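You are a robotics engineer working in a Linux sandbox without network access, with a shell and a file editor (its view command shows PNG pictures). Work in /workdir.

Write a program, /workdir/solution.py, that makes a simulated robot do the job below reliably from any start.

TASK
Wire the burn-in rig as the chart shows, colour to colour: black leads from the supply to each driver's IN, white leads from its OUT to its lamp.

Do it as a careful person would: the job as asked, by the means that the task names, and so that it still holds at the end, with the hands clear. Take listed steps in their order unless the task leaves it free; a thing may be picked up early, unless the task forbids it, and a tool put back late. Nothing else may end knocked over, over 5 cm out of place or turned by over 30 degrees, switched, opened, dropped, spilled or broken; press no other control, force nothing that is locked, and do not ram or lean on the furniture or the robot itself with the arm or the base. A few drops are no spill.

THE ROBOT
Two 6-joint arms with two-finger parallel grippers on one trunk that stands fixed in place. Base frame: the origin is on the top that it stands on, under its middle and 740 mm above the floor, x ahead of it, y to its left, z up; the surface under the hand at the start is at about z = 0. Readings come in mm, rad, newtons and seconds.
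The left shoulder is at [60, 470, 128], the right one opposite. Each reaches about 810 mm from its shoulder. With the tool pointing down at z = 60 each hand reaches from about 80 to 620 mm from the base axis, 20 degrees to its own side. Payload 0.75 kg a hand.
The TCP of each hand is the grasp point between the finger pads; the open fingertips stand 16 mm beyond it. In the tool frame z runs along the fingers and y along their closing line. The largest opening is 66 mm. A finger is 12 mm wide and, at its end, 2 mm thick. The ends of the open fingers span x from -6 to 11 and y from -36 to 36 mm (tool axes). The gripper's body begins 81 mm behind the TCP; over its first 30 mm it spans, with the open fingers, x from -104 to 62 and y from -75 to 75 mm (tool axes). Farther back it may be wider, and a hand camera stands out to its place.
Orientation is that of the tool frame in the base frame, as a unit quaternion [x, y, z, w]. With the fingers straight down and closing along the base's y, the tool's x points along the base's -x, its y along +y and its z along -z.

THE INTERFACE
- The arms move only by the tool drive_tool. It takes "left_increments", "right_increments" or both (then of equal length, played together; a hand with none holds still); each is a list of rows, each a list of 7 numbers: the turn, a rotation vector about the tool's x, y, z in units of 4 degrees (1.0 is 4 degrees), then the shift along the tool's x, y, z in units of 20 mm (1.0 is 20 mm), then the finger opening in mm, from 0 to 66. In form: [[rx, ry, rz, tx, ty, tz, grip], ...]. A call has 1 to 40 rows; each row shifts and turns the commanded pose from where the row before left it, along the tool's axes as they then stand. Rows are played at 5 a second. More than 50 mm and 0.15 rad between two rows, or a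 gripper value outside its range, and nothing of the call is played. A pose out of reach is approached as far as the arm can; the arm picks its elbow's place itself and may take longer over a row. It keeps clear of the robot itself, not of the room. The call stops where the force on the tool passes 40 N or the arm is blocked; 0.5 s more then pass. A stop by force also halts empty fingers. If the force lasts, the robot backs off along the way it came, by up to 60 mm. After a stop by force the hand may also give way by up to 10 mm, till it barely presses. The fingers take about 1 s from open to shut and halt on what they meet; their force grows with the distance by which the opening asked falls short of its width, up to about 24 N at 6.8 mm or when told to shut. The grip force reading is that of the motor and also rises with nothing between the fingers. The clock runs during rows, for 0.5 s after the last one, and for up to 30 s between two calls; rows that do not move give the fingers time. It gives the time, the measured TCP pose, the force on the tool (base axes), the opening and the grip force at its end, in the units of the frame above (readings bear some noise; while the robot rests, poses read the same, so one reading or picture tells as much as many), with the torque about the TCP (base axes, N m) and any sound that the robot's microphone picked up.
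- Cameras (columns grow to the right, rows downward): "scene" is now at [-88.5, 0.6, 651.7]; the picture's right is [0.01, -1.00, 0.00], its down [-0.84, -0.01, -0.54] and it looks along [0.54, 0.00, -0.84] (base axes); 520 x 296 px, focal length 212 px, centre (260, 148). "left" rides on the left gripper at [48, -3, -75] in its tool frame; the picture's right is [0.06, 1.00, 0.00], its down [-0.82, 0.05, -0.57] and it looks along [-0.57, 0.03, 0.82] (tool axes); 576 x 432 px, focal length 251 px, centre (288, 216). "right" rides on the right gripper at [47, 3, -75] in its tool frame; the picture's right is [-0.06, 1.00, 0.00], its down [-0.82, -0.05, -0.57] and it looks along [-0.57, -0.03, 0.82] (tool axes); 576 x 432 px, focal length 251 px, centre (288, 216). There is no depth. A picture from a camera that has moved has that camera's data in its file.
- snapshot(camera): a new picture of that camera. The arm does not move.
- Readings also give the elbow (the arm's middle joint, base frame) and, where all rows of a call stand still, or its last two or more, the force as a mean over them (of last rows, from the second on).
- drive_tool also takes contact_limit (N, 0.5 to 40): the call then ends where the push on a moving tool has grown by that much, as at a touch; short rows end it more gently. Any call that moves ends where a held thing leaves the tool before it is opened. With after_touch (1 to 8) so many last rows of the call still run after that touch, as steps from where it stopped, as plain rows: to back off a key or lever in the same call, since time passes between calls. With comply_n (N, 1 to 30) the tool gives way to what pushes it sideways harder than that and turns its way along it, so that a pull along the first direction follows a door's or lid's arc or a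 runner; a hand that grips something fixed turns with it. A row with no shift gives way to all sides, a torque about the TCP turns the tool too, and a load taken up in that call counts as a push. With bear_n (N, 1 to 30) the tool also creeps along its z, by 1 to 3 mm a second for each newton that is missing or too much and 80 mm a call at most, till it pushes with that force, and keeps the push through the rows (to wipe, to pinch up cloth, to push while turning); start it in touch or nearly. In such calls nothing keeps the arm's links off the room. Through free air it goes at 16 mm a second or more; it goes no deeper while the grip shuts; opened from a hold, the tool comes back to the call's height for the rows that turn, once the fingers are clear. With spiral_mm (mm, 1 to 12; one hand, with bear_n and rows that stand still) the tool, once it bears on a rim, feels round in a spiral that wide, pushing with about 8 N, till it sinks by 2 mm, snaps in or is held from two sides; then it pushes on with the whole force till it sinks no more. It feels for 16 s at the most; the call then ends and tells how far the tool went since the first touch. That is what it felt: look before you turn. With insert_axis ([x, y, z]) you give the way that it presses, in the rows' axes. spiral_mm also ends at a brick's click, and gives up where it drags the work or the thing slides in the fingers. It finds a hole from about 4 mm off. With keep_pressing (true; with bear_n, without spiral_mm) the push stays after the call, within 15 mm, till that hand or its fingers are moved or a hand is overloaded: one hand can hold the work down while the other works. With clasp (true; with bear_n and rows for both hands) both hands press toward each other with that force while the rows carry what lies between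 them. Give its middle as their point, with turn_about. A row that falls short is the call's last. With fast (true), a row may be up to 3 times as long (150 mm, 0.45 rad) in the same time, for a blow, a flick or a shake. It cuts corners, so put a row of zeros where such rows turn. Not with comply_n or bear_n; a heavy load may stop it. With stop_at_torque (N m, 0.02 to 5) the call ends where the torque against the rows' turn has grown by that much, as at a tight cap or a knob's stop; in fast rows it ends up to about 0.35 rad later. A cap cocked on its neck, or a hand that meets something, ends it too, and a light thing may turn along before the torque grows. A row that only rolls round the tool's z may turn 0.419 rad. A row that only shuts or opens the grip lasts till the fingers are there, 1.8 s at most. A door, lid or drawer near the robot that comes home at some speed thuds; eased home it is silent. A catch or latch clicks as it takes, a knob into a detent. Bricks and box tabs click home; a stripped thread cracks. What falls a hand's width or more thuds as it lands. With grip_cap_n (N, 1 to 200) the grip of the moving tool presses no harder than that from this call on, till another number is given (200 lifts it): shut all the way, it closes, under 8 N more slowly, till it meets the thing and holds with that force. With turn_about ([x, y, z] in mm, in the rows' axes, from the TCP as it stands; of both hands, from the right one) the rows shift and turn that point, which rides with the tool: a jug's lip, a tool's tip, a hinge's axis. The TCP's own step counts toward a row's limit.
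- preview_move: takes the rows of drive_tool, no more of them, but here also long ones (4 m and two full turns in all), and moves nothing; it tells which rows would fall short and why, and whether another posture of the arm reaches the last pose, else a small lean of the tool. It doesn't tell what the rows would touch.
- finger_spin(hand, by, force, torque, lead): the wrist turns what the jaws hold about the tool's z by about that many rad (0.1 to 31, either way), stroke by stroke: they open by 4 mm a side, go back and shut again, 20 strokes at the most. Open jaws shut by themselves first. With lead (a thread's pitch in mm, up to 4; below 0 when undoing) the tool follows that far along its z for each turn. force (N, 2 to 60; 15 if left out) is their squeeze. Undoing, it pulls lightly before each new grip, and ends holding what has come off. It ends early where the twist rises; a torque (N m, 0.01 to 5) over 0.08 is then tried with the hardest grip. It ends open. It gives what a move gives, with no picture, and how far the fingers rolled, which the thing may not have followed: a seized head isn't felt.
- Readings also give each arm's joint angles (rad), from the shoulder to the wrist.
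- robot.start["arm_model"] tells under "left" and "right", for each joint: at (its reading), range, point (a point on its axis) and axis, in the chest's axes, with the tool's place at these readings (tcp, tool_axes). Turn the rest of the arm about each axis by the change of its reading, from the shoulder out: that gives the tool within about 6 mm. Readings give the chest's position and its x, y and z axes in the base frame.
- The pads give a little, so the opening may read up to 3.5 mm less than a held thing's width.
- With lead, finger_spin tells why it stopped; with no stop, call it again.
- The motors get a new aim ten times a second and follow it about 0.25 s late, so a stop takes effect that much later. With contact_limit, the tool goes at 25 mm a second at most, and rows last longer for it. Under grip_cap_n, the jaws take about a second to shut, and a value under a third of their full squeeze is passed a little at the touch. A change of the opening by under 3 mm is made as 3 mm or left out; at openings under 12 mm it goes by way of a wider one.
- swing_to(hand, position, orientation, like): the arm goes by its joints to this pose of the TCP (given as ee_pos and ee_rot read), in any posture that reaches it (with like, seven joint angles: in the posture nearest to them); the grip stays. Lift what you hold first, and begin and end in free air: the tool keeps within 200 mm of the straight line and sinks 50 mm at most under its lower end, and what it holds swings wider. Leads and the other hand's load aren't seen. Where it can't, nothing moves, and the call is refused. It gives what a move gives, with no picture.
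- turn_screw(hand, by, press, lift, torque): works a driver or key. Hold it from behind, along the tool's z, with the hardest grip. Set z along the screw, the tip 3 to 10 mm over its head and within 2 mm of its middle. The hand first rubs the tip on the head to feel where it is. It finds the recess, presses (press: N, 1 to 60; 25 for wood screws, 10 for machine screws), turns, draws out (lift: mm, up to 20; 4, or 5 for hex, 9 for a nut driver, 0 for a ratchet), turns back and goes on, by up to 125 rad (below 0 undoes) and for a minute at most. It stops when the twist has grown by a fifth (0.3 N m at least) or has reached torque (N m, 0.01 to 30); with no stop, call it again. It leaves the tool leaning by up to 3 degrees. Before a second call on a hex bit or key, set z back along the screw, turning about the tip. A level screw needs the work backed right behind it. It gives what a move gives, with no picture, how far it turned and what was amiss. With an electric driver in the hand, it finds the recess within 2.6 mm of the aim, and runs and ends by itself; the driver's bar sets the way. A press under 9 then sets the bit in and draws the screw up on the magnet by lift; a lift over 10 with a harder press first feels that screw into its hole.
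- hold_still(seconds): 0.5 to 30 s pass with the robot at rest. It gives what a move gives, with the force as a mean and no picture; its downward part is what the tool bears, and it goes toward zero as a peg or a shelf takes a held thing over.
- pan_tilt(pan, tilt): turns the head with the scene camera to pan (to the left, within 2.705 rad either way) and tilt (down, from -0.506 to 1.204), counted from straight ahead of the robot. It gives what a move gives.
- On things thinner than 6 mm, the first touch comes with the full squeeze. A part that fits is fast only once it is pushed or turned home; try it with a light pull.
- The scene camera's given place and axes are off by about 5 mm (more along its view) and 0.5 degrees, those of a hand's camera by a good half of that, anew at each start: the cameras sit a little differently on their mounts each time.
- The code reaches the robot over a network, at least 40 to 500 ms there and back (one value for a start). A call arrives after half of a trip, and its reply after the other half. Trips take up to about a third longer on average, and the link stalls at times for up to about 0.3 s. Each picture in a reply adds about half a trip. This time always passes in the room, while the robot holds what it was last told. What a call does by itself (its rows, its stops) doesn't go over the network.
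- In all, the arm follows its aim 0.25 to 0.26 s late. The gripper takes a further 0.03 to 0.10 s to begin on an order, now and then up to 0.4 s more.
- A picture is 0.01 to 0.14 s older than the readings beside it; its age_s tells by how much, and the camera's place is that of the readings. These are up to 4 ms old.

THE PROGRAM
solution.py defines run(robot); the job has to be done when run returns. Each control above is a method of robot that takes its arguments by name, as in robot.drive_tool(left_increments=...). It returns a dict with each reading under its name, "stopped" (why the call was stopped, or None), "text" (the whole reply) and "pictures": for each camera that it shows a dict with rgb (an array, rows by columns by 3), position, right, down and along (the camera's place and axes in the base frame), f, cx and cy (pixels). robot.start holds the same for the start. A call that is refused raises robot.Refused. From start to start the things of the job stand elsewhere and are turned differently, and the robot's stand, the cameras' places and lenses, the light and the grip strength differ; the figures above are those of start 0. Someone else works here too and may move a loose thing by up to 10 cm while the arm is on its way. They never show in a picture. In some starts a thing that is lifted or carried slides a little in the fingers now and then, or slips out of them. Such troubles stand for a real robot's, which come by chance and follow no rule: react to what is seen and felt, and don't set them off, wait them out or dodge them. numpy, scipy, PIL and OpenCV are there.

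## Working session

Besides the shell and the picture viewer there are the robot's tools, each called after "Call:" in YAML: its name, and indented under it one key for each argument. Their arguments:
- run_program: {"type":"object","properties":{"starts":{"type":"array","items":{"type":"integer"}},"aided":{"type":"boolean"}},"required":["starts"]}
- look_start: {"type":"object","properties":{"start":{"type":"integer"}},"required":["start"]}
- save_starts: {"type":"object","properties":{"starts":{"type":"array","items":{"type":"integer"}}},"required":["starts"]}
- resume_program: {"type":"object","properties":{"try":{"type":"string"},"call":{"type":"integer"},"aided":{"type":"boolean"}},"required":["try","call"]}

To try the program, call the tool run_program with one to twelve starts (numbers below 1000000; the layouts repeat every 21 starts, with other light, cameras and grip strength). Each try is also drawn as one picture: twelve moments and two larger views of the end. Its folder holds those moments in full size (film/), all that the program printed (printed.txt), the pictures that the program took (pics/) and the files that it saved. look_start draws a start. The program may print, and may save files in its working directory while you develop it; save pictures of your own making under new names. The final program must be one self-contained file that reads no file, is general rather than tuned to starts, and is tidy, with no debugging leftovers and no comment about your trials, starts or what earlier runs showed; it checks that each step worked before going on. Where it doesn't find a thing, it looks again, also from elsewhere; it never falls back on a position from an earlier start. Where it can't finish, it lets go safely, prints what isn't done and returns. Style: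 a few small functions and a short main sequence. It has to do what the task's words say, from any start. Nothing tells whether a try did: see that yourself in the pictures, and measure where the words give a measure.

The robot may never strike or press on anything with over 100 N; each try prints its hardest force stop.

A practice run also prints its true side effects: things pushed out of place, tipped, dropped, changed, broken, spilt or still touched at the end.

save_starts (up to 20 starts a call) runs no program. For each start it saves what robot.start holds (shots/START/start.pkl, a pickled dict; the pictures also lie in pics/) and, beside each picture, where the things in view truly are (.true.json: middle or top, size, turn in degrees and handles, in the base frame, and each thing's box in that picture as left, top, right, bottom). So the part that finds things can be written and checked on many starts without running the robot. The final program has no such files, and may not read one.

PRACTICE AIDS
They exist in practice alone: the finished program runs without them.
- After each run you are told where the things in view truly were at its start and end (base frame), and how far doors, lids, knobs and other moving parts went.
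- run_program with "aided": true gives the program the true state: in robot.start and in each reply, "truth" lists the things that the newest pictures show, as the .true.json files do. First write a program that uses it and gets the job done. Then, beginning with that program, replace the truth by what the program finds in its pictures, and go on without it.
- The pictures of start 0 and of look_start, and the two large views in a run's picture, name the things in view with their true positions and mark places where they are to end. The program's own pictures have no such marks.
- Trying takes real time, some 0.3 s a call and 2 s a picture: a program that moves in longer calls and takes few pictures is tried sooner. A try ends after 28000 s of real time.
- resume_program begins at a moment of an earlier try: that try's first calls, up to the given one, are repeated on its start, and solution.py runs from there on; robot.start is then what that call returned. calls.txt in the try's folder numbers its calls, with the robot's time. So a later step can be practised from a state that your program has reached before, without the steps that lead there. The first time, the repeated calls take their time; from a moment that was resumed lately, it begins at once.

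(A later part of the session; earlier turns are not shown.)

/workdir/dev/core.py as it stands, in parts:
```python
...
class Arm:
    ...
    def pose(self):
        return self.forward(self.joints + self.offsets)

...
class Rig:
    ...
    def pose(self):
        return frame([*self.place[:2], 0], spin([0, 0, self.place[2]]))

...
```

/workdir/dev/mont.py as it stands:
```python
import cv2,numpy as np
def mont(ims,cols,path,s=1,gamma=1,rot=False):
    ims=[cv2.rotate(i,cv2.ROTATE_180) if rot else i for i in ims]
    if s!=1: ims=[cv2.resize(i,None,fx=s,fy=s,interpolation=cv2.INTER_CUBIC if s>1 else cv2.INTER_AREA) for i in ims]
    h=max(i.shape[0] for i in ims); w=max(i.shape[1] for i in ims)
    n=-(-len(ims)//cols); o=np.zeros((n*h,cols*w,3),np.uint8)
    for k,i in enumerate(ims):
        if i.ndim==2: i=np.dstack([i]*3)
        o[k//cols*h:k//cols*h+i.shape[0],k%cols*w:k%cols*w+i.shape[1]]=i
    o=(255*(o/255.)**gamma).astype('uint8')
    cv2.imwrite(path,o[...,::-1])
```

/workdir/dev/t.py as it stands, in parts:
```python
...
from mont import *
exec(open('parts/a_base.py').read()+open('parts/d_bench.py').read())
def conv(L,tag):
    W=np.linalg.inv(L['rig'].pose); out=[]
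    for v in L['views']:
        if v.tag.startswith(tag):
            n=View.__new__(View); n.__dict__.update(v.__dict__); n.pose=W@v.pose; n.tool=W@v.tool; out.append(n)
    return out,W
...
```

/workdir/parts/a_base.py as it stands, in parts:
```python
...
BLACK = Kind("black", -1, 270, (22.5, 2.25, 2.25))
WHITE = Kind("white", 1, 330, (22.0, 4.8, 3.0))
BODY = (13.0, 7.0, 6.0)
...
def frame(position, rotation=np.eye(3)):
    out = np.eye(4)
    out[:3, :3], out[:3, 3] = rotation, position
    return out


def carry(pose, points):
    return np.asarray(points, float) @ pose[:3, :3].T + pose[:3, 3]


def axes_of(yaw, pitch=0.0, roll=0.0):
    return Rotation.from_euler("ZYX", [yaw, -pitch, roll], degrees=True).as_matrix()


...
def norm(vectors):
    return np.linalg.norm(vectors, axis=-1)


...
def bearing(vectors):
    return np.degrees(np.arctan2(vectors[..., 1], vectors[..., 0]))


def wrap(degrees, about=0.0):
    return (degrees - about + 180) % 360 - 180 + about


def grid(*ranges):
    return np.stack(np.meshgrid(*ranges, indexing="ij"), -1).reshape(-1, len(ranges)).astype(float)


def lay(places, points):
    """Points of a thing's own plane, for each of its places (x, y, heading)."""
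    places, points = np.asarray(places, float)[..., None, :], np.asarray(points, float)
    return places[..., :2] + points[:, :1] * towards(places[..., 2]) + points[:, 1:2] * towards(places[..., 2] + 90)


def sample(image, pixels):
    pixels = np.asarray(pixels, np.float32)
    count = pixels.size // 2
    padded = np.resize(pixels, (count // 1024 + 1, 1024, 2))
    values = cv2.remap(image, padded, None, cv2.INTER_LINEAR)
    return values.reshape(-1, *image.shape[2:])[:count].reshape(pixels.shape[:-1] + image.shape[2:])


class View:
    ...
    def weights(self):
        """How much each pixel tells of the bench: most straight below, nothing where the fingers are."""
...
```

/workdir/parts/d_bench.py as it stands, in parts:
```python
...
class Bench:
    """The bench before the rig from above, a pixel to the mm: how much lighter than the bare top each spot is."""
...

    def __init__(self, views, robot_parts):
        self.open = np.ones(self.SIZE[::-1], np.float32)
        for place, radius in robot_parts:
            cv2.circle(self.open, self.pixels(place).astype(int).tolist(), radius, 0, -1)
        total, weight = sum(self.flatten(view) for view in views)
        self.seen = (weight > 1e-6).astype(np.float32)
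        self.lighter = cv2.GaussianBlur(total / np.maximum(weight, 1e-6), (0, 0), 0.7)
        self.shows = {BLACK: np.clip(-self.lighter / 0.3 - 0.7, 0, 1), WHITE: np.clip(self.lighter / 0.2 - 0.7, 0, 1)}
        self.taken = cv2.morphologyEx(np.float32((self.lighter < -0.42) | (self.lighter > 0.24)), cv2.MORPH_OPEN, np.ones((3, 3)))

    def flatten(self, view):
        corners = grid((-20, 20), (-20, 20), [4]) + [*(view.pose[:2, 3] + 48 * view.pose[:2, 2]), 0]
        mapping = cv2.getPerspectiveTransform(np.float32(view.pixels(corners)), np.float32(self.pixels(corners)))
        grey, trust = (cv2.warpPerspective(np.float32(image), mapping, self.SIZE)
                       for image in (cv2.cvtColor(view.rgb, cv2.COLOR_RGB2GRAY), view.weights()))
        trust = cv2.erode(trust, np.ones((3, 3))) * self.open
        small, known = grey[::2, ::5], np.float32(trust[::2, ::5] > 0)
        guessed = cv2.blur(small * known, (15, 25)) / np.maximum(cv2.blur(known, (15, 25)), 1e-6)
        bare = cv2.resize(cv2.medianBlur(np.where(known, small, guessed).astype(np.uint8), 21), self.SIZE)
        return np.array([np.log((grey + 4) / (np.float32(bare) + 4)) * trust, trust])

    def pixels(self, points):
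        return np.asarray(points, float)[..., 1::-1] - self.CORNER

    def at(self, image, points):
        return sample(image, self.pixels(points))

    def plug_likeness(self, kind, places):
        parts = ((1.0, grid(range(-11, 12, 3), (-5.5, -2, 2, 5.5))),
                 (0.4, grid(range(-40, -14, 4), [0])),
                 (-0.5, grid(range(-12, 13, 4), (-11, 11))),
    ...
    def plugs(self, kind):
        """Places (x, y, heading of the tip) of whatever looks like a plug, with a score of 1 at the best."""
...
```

View /workdir/dev/m0.png

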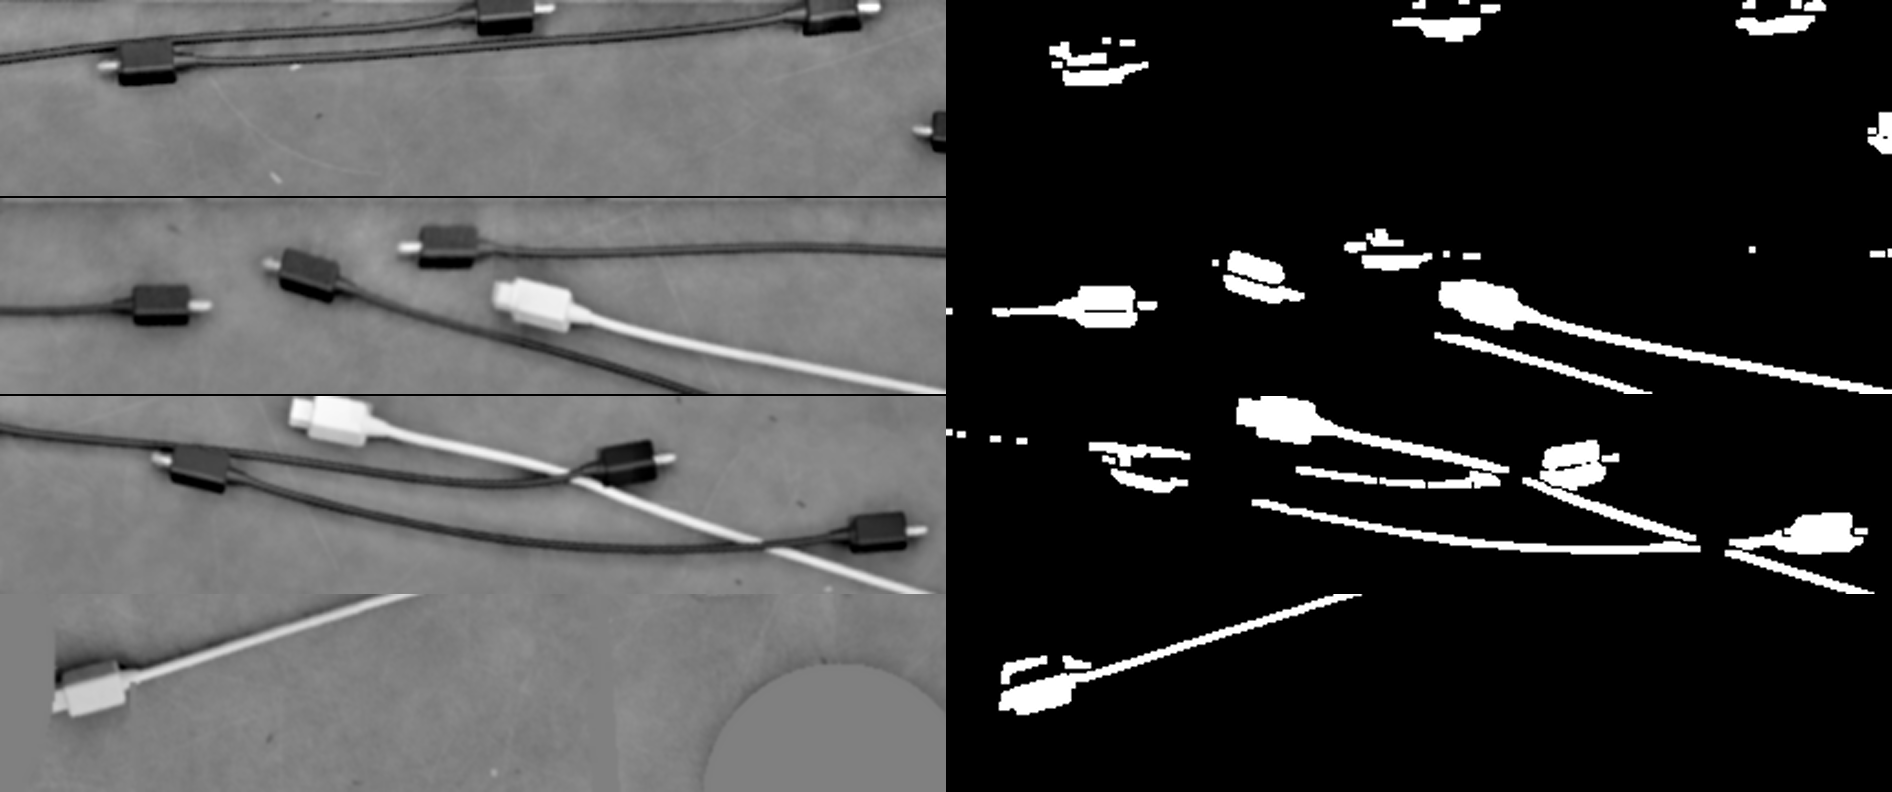

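```bash
cd /workdir; cat > dev/t2.py <<'E'
import sys; sys.path.insert(0,'dev')
from t import *
import copy
ims=[]
for r,(x0,x1,y0,y1) in (('015_start12',(-70,0,40,330)),('014_start0',(-90,0,-200,90)),('015_start16',(-110,-20,-330,-40)),('015_start4',(-370,-280,90,380)),('015_start9',(-90,0,180,470)),('015_start3',(-280,-190,-300,-10))):
    L=pickle.load(open(f'runs/{r}/log.pkl','rb')); V,W=conv(L,'sweep'); C=[]
    for c in range(3):
        U=[copy.copy(v) for v in V]
        for u in U: u.rgb=np.dstack([u.rgb[...,c]]*3)
        C.append(Bench(U,[(carry(W,[60,470,0]),114),(carry(W,[60,-470,0]),114),(carry(W,[0,0,0]),62)]).lighter)
    sl=np.s_[x0+470:x1+470,y0+680:y1+680]
    q=cv2.GaussianBlur(C[0]-(C[1]+C[2])/2,(0,0),1); lum=sum(C)/3
    ims+= [np.clip(128+x[sl]*k,0,255).astype('uint8')[::-1,::-1] for x,k in ((q,400),(lum-q,140))]+[(((lum-q<-.3)|(lum+q*.5>.25))[sl]*255).astype('uint8')[::-1,::-1]]
mont(ims,3,'dev/m0.png',2.2)
E
python3 dev/t2.py
```

```text
(no output)
```

View /workdir/dev/m0.png

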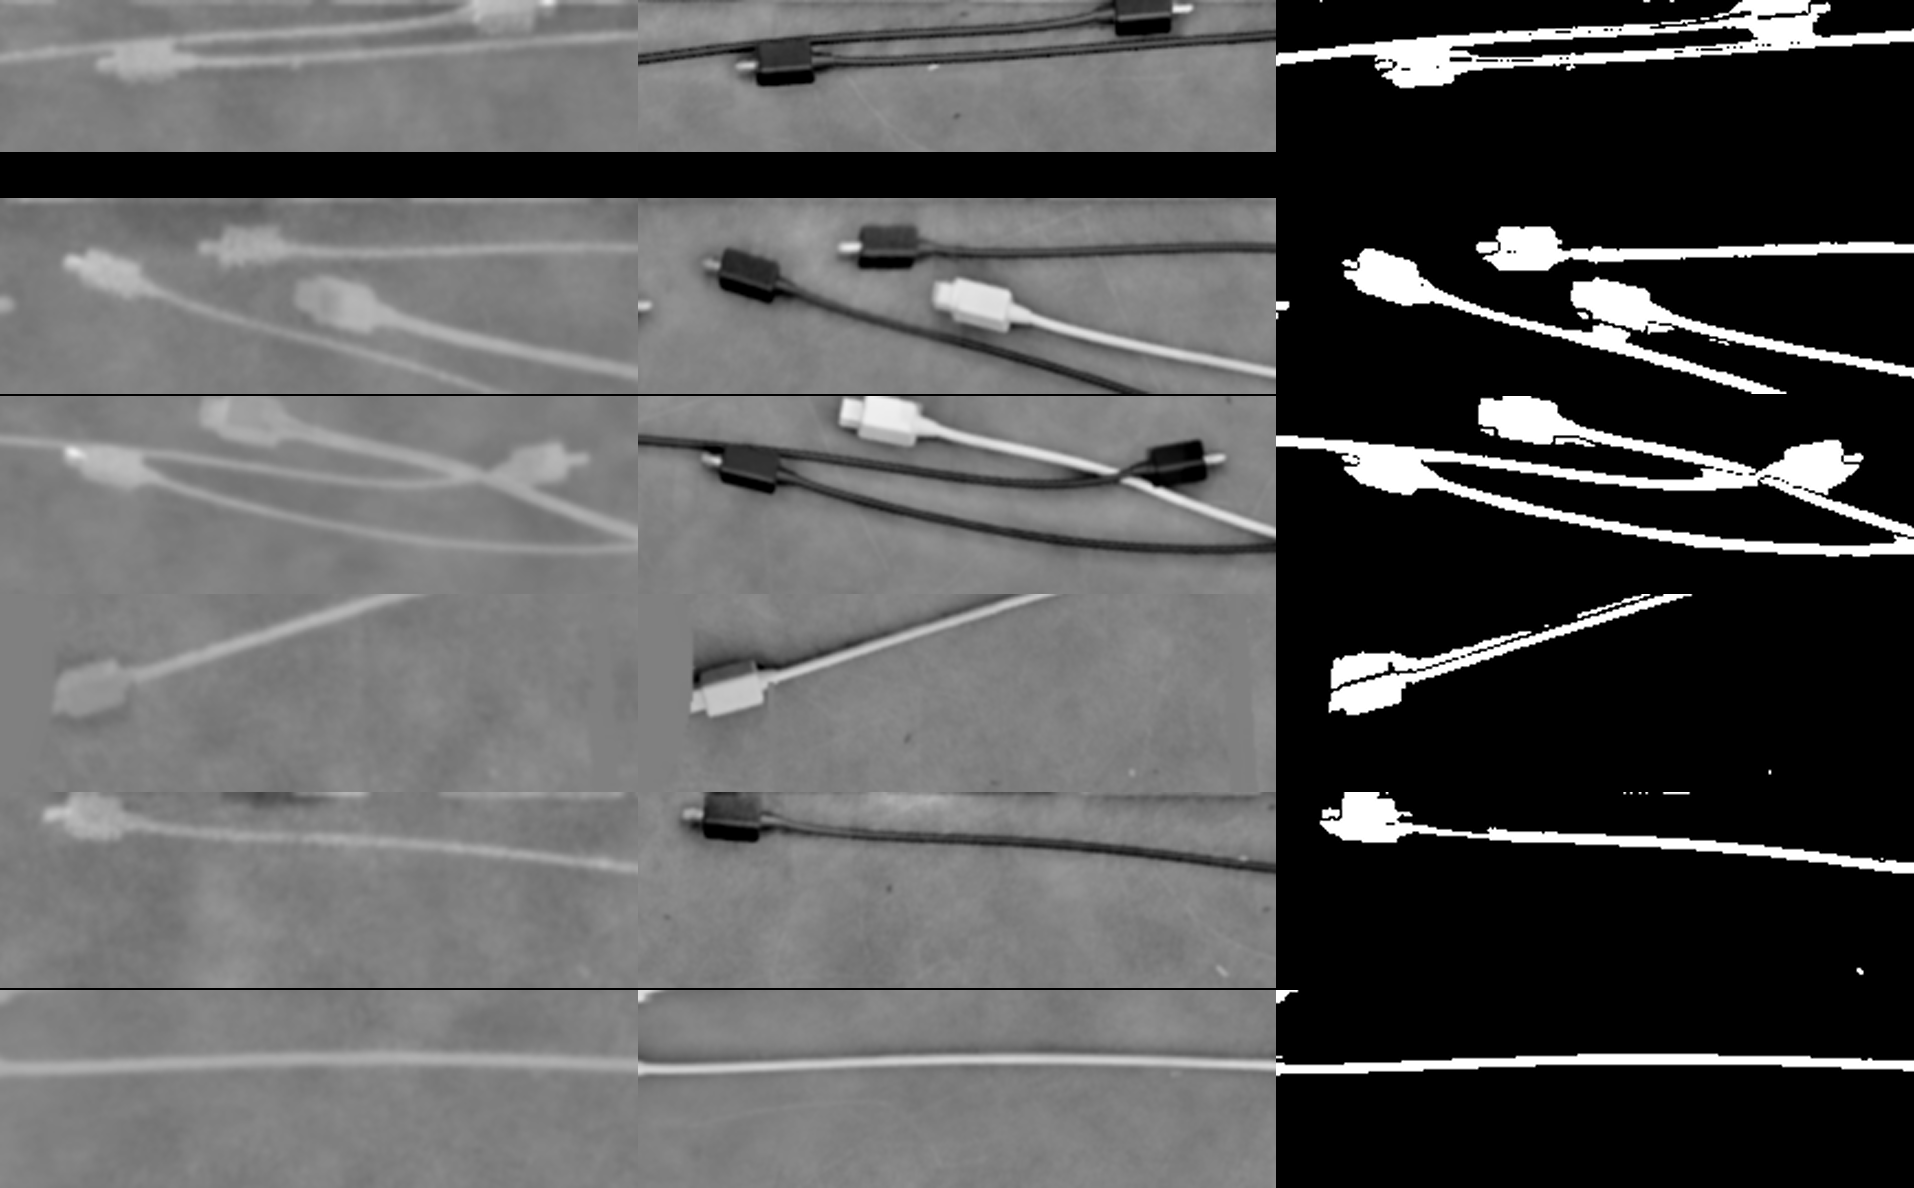

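```bash
cd /workdir; python3 - <<'E'
s=open('parts/d_bench.py').read()
a=s.index('    def __init__'); b=s.index('    def pixels')
s=s[:a]+'''    def __init__(self, views, robot_parts):
        self.open = np.ones(self.SIZE[::-1], np.float32)
        for place, radius in robot_parts:
            cv2.circle(self.open, self.pixels(place).astype(int).tolist(), radius, 0, -1)
        total = np.zeros((*self.open.shape, 4), np.float32)
        for view in views:
            self.add(view, total)
        self.seen = np.float32(total[..., 3] > 1e-6)
        ratios = cv2.GaussianBlur(total[..., :3] / np.maximum(total[..., 3:], 1e-6), (0, 0), 0.7)
        lighter, warmer = ratios.mean(2), cv2.GaussianBlur(ratios @ np.float32([1, -0.5, -0.5]), (0, 0), 1)
        self.shows = {BLACK: np.clip((warmer - lighter - 0.22) / 0.22, 0, 1),
                      WHITE: np.clip((lighter + warmer / 2 - 0.18) / 0.2, 0, 1)}
        taken = (np.maximum(*self.shows.values()) > 0.4) & (warmer > 0.03)
        self.taken = cv2.morphologyEx(np.float32(taken), cv2.MORPH_OPEN, np.ones((3, 3)))

    def add(self, view, total):
        corners = grid((-20, 20), (-20, 20), [4]) + [*(view.pose[:2, 3] + 48 * view.pose[:2, 2]), 0]
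        mapping = cv2.getPerspectiveTransform(np.float32(view.pixels(corners)), np.float32(self.pixels(corners)))
        trust = cv2.erode(cv2.warpPerspective(view.weights(), mapping, self.SIZE), np.ones((3, 3))) * self.open
        left, top, width, height = cv2.boundingRect(np.uint8(trust > 0))
        if width * height == 0:
            return
        window = np.s_[top:top + height, left:left + width]
        rgb, trust = np.float32(cv2.warpPerspective(view.rgb, mapping, self.SIZE)[window]), trust[window][..., None]
        small, known = rgb[::2, ::5], np.float32(trust[::2, ::5] > 0).repeat(3, 2)
        guessed = cv2.blur(small * known, (15, 25)) / np.maximum(cv2.blur(known, (15, 25)), 1e-6)
        bare = cv2.resize(cv2.medianBlur(np.where(known, small, guessed).astype(np.uint8), 21), (width, height))
        total[window] += np.dstack([np.log((rgb + 4) / (np.float32(bare) + 4)) * trust, trust])

'''+s[b:]
open('parts/d_bench.py','w').write(s)
E
cat > parts/e_fit.py <<'E'


def plug_edges(kind):
    """Stretches of a plug's outline as seen from above and behind: their points and the way out of each."""
    length, width, height = BODY
    along = np.linspace(-1, 1, 6)
    edges = [(grid(along * 5 + x, [s * width], [height]), [0, s, 0]) for s in (-1, 1) for x in (-6, 6)]
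    edges += [(grid([length], s * (5.2 + along) if kind is BLACK else s * (6 + 0.3 * along), [height]), [1, 0, 0]) for s in (-1, 1)]
    edges += [(grid([-length], s * (5.4 + 0.8 * along), [-height]), [-1, 0, 0]) for s in (-1, 1)]
    if kind is WHITE:
        edges += [(grid([kind.tip[0]], 3.5 * along, [kind.tip[2]]), [1, 0, 0])] * 2
    return np.array([points for points, _ in edges]), np.array([out for _, out in edges], float)


def fit_plug(view, kind, pose, reach):
    """Shifts and turns a plug's pose within reach (x, y, yaw) till its outline lies on the picture's edges."""
    points, outs = plug_edges(kind)
    image = np.log(cv2.GaussianBlur(np.float32(view.rgb), (0, 0), 0.6) + 12)
    best = np.zeros(3)
    for zoom, blur in ((1, 0.9), (0.2, 0.5)):
        tries = best + grid(*[np.linspace(-r, r, n) * zoom for r, n in zip(reach, (21, 15, 7))])
        sides = []
        for shifted in (points - blur * outs[:, None], points + blur * outs[:, None]):
            flat = shifted.reshape(-1, 3)
            placed = np.dstack([lay(tries, flat[:, :2]), np.broadcast_to(flat[:, 2], (len(tries), len(flat)))])
            sides.append(sample(image, view.pixels(carry(pose, placed))).reshape(len(tries), *points.shape))
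        steps = (sides[0] - sides[1]).mean(2) * kind.shade
        scores = np.minimum(steps.mean(2).clip(0) + 1.5 * steps.std(2), 0.6).mean(1)
        best = tries[scores.argmax()]
    return pose @ frame([*best[:2], 0], axes_of(best[2])), scores.max()
E
cat > dev/t2.py <<'E'
import sys; sys.path.insert(0,'dev')
from t import *
exec(open('parts/e_fit.py').read())
def overlay(v,kind,P,S=5,R=(34,55)):
    c=v.pixels(P[:3,3]).astype(int); o=c-R
    im=cv2.resize(v.rgb[o[1]:c[1]+R[1],o[0]:c[0]+R[0]],None,fx=S,fy=S,interpolation=cv2.INTER_CUBIC)
    im=(255*(im/255.)**.7).astype('uint8')
    for p in (v.pixels(carry(P,plug_edges(kind)[0].reshape(-1,3)))-o+.5)*S-.5: cv2.circle(im,tuple(np.round(p).astype(int).tolist()),1,(255,0,0),-1)
    for p in (v.pixels(carry(P,[[22.5,0,0],[22.5,0,2.25],[-13,7,6],[-13,-7,6],[-22.5,0,0]]))-o+.5)*S-.5: cv2.circle(im,tuple(np.round(p).astype(int).tolist()),2,(0,0,255),-1)
    return im[::-1,::-1]
if __name__=='__main__':
  ims=[]; np.set_printoptions(precision=1,suppress=True)
  for r in ('014_start0','015_start3','015_start4','015_start9','015_start12','015_start16'):
    L=pickle.load(open(f'runs/{r}/log.pkl','rb')); V,W=conv(L,'hover')
    for v1,v in zip(V[::2],V[1::2]):
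        t=v.plug; kind=BLACK if 'round' in t['name'] else WHITE; out=[]
        for u in (v1,v):
            b=Bench([u],[]); c=carry(W,t['centre'])
            P=[(s,p) for s,p in b.plugs(kind) if norm(p[:2]-c[:2])<15]; s,p=P[0]
            F,sc=fit_plug(u,kind,frame([*p[:2],6],axes_of(p[2])),(4,3,6))
            out+=[round(s,2),round(float(sc),2),np.r_[carry(np.linalg.inv(F),[*p[:2],6])[:2]],np.r_[(F[:3,3]-c)[:2],wrap(bearing(F[:2,0])-t['yaw']-90+np.degrees(L['rig'].place[2]))]]
        print(r,v.side[0],kind.name,*out)
        if len(ims)<10 and r[-1] in '032': ims.append(overlay(v,kind,F))
  mont(ims,5,'dev/m0.png')
E
python3 dev/t2.py
```

```text
014_start0 l black 0.87 0.17 [-0.2  0.3] [ 0.3 -1.1 -0.2] 0.81 0.2 [-2.4  2.3] [ 0.5 -1.1 -0.2]
014_start0 l black 0.9 0.15 [-1.   2.2] [ 0.2 -2.8 -0.3] 0.89 0.19 [-1.7  2.1] [ 0.6 -3.2 -0.2]
015_start3 l black 0.86 0.16 [-0.5  2.2] [-6.7  4.4 -0.7] 0.75 0.18 [0.6 2.2] [-6.6  4.4 -0.5]
015_start3 l black 0.72 0.2 [0.5 1.8] [-5.9  3.4  0.7] 0.75 0.22 [-0.6  2. ] [-6.   2.3  0.6]
015_start3 l white 1.0 0.5 [ 2.6 -0.5] [-5.8  2.9 -0.3] 1.0 0.47 [ 2.4 -0.4] [-5.9  3.   0.5]
015_start3 r black 0.98 0.18 [ 1.9 -1.1] [-5.7  1.8  0.4] 0.97 0.21 [ 2.6 -0.7] [-5.5  0.9 -0.3]
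015_start4 l black 0.66 0.14 [-4.7 -0. ] [ 3.4  6.9 -0.9] 0.69 0.12 [0.1 3.2] [ 3.6 11.6 -0.4]
015_start4 l white 1.0 0.53 [1.3 0. ] [3.9 2.4 0.6] 1.0 0.51 [ 0.3 -0.3] [ 4.3  2.4 -0.2]
015_start4 r black 0.94 0.15 [ 3.3 -2.5] [5.1 0.9 0. ] 0.96 0.17 [ 0.9 -2.4] [5.  2.1 1.2]
015_start4 r black 0.97 0.17 [ 1.5 -1. ] [4.2 1.2 0.6] 0.99 0.19 [ 2.4 -1.5] [ 4.4  0.7 -0.2]
015_start9 l black 0.78 0.24 [-1.5  2.4] [-5.7 -2.1  0.1] 0.75 0.28 [-2.1  2.4] [-5.5 -2.1 -0.8]
015_start9 l black 0.96 0.23 [-0.5  1.9] [-6.2 -2.6 -0.2] 0.87 0.23 [-1.3  2.4] [-6.3 -1.3 -0.1]
015_start9 r black 0.96 0.22 [ 2.2 -0.6] [-6.  -4.3 -0.8] 0.98 0.25 [ 3.4 -0.9] [-6.2 -4.4 -0.9]
015_start12 l white 0.99 0.54 [ 1.5 -0.1] [-6.5 -0.7  0.5] 1.0 0.46 [ 3.  -0.5] [-6.2 -0.1 -1.3]
015_start12 r black 0.99 0.29 [ 2.2 -1.1] [-5.1 -2.4  1. ] 0.99 0.3 [ 2.1 -0.6] [-5.1 -2.7  0.4]
015_start16 r black 0.96 0.21 [ 0.5 -1.7] [-4.5 -1.6 -0.1] 0.93 0.23 [ 1.5 -1.4] [-4.4 -1.7 -0.5]
015_start16 r black 0.71 0.17 [0.6 1.1] [-5.1 -0.6 -1.3] 0.7 0.16 [1.5 1.3] [-5.2 -1.9 -0.4]
```

View /workdir/dev/m0.png

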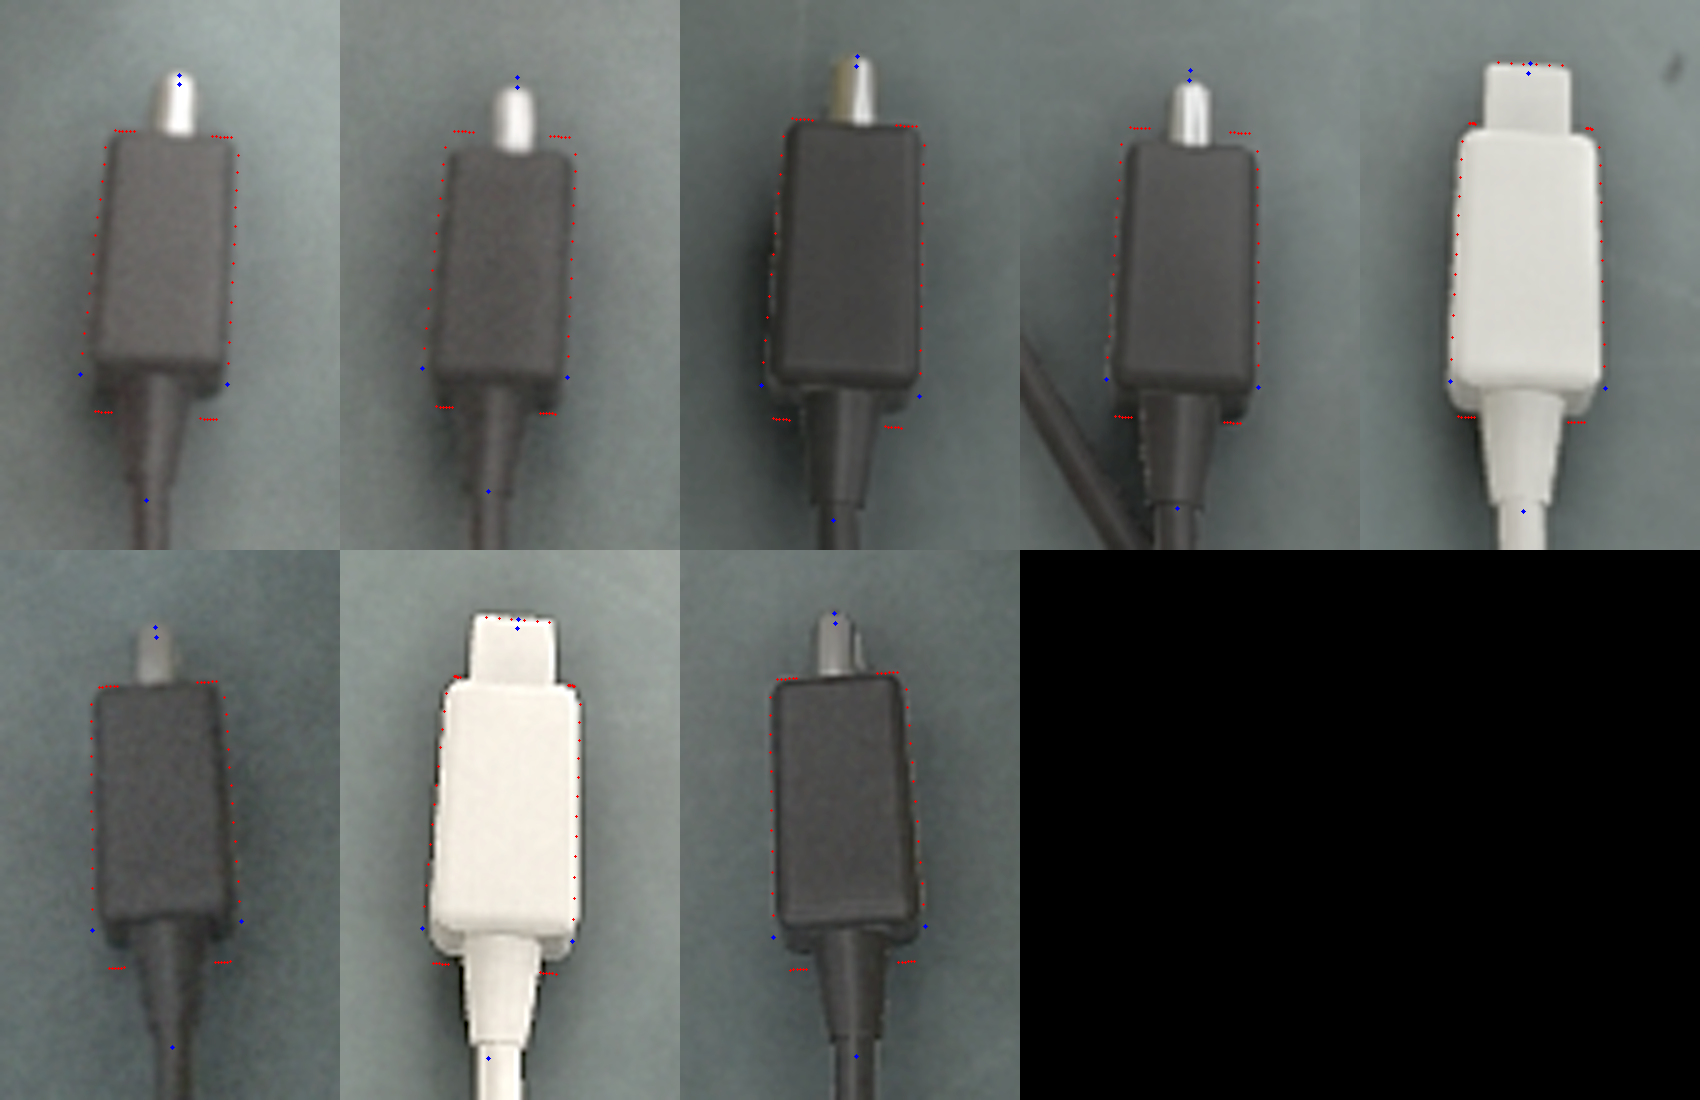

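```bash
cd /workdir; ls; ls parts dev runs; cat parts/a_base.py
```

```text
dev
parts
pics
runs
shots
solution.py
start0
dev:
__pycache__
a.png
b.png
ba0.py
ba1.pkl
ba1.py
core.py
exp.py
h.py
kin.py
m0.png
m1.png
m2.png
m3.png
m4.png
mont.py
obs0.pkl
rect.py
show.sh
t.py
t2.py
up.py

parts:
a_base.py
d_bench.py
e_fit.py

runs:
002_start1
003_start0
004_start0
005_start0
005_start1
005_start2
006_start0
006_start3
007_start0
008_start0
009_start0
010_start0
011_start0
012_start1
012_start3
013_start0
013_start12
013_start16
013_start18
013_start2
013_start3
013_start4
013_start6
013_start8
013_start9
014_start0
015_start12
015_start16
015_start3
015_start4
015_start9
"""Wires the burn-in rig: finds the sockets and the leads with the cameras, then seats one plug after another.

Lengths are in mm. Places are given in the rig's frame: x runs into the sockets, y along them, z up from the bench.
A stance is the place of a hand with its yaw, pitch and roll in degrees; at zero the fingers point straight down.
"""
from collections import namedtuple
from itertools import product

import cv2
import numpy as np
from scipy.optimize import least_squares
from scipy.spatial.transform import Rotation

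Kind = namedtuple("Kind", "name shade cable tip")
BLACK = Kind("black", -1, 270, (22.5, 2.25, 2.25))
WHITE = Kind("white", 1, 330, (22.0, 4.8, 3.0))
BODY = (13.0, 7.0, 6.0)
RELIEF = 22.0

SOCKET_Y = (403, 319, 249, 207, 159, 117, 63, 21, -21, -63, -117, -159, -207, -249, -319, -403)
SOCKETS = np.array([[0, y, 36.0] for y in SOCKET_Y])
TAKES = [BLACK if abs(y) in (21, 63, 117, 207) else WHITE for y in SOCKET_Y]
HUES = {"red": 0, "yellow": 48, "green": 140, "blue": 220}
DOWN = np.diag([-1.0, 1.0, -1.0])


class Trouble(Exception):
    """A step did not work out."""


# Geometry

def spin(vector):
    return cv2.Rodrigues(np.asarray(vector, float))[0]


def turn_of(matrix):
    return Rotation.from_matrix(matrix).as_rotvec()


def frame(position, rotation=np.eye(3)):
    out = np.eye(4)
    out[:3, :3], out[:3, 3] = rotation, position
    return out


def carry(pose, points):
    return np.asarray(points, float) @ pose[:3, :3].T + pose[:3, 3]


def axes_of(yaw, pitch=0.0, roll=0.0):
    return Rotation.from_euler("ZYX", [yaw, -pitch, roll], degrees=True).as_matrix()


def pose_of(stance):
    return frame(stance[:3], axes_of(*stance[3:]) @ DOWN)


def norm(vectors):
    return np.linalg.norm(vectors, axis=-1)


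def unit(vectors):
    return vectors / norm(vectors)[..., None]


def towards(degrees):
    return np.stack([np.cos(np.radians(degrees)), np.sin(np.radians(degrees))], -1)


def bearing(vectors):
    return np.degrees(np.arctan2(vectors[..., 1], vectors[..., 0]))


def wrap(degrees, about=0.0):
    return (degrees - about + 180) % 360 - 180 + about


def grid(*ranges):
    return np.stack(np.meshgrid(*ranges, indexing="ij"), -1).reshape(-1, len(ranges)).astype(float)


def lay(places, points):
    """Points of a thing's own plane, for each of its places (x, y, heading)."""
    places, points = np.asarray(places, float)[..., None, :], np.asarray(points, float)
    return places[..., :2] + points[:, :1] * towards(places[..., 2]) + points[:, 1:2] * towards(places[..., 2] + 90)


def sample(image, pixels):
    pixels = np.asarray(pixels, np.float32)
    count = pixels.size // 2
    padded = np.resize(pixels, (count // 1024 + 1, 1024, 2))
    values = cv2.remap(image, padded, None, cv2.INTER_LINEAR)
    return values.reshape(-1, *image.shape[2:])[:count].reshape(pixels.shape[:-1] + image.shape[2:])


class View:
    def __init__(self, picture):
        self.rgb, self.f = picture["rgb"], picture["f"]
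        self.centre = np.array([picture["cx"], picture["cy"]]) - 0.5
        self.pose = frame(picture["position"], np.column_stack([picture["right"], picture["down"], picture["along"]]))
        self.joints = self.gap = self.tool = None

    def pixels(self, points):
        local = (np.asarray(points, float) - self.pose[:3, 3]) @ self.pose[:3, :3]
        return local[..., :2] / np.maximum(local[..., 2:], 1e-3) * self.f + self.centre

    def rays(self, pixels):
        flat = (np.asarray(pixels, float) - self.centre) / self.f
        return unit(np.concatenate([flat, np.ones_like(flat[..., :1])], -1)) @ self.pose[:3, :3].T

    def weights(self):
        """How much each pixel tells of the bench: most straight below, nothing where the fingers are."""
        rows, columns = self.rgb.shape[:2]
        rays = self.rays(np.dstack(np.meshgrid(np.arange(1.5, columns, 4), np.arange(1.5, rows, 4))))
        lens, local = carry(np.linalg.inv(self.tool), self.pose[:3, 3]), rays @ self.tool[:3, :3]
        at_tips = lens + local * (16 - lens[2]) / local[..., 2:]
        free = (at_tips[..., 0] > 14) | (np.abs(at_tips[..., 1]) < self.gap / 2 - 4)
        steep = np.clip(-rays[..., 2] - 0.55, 0, None) ** 4 * (free & (local[..., 2] > 0))
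        return cv2.resize(steep.astype(np.float32), (columns, rows), interpolation=cv2.INTER_NEAREST)
```

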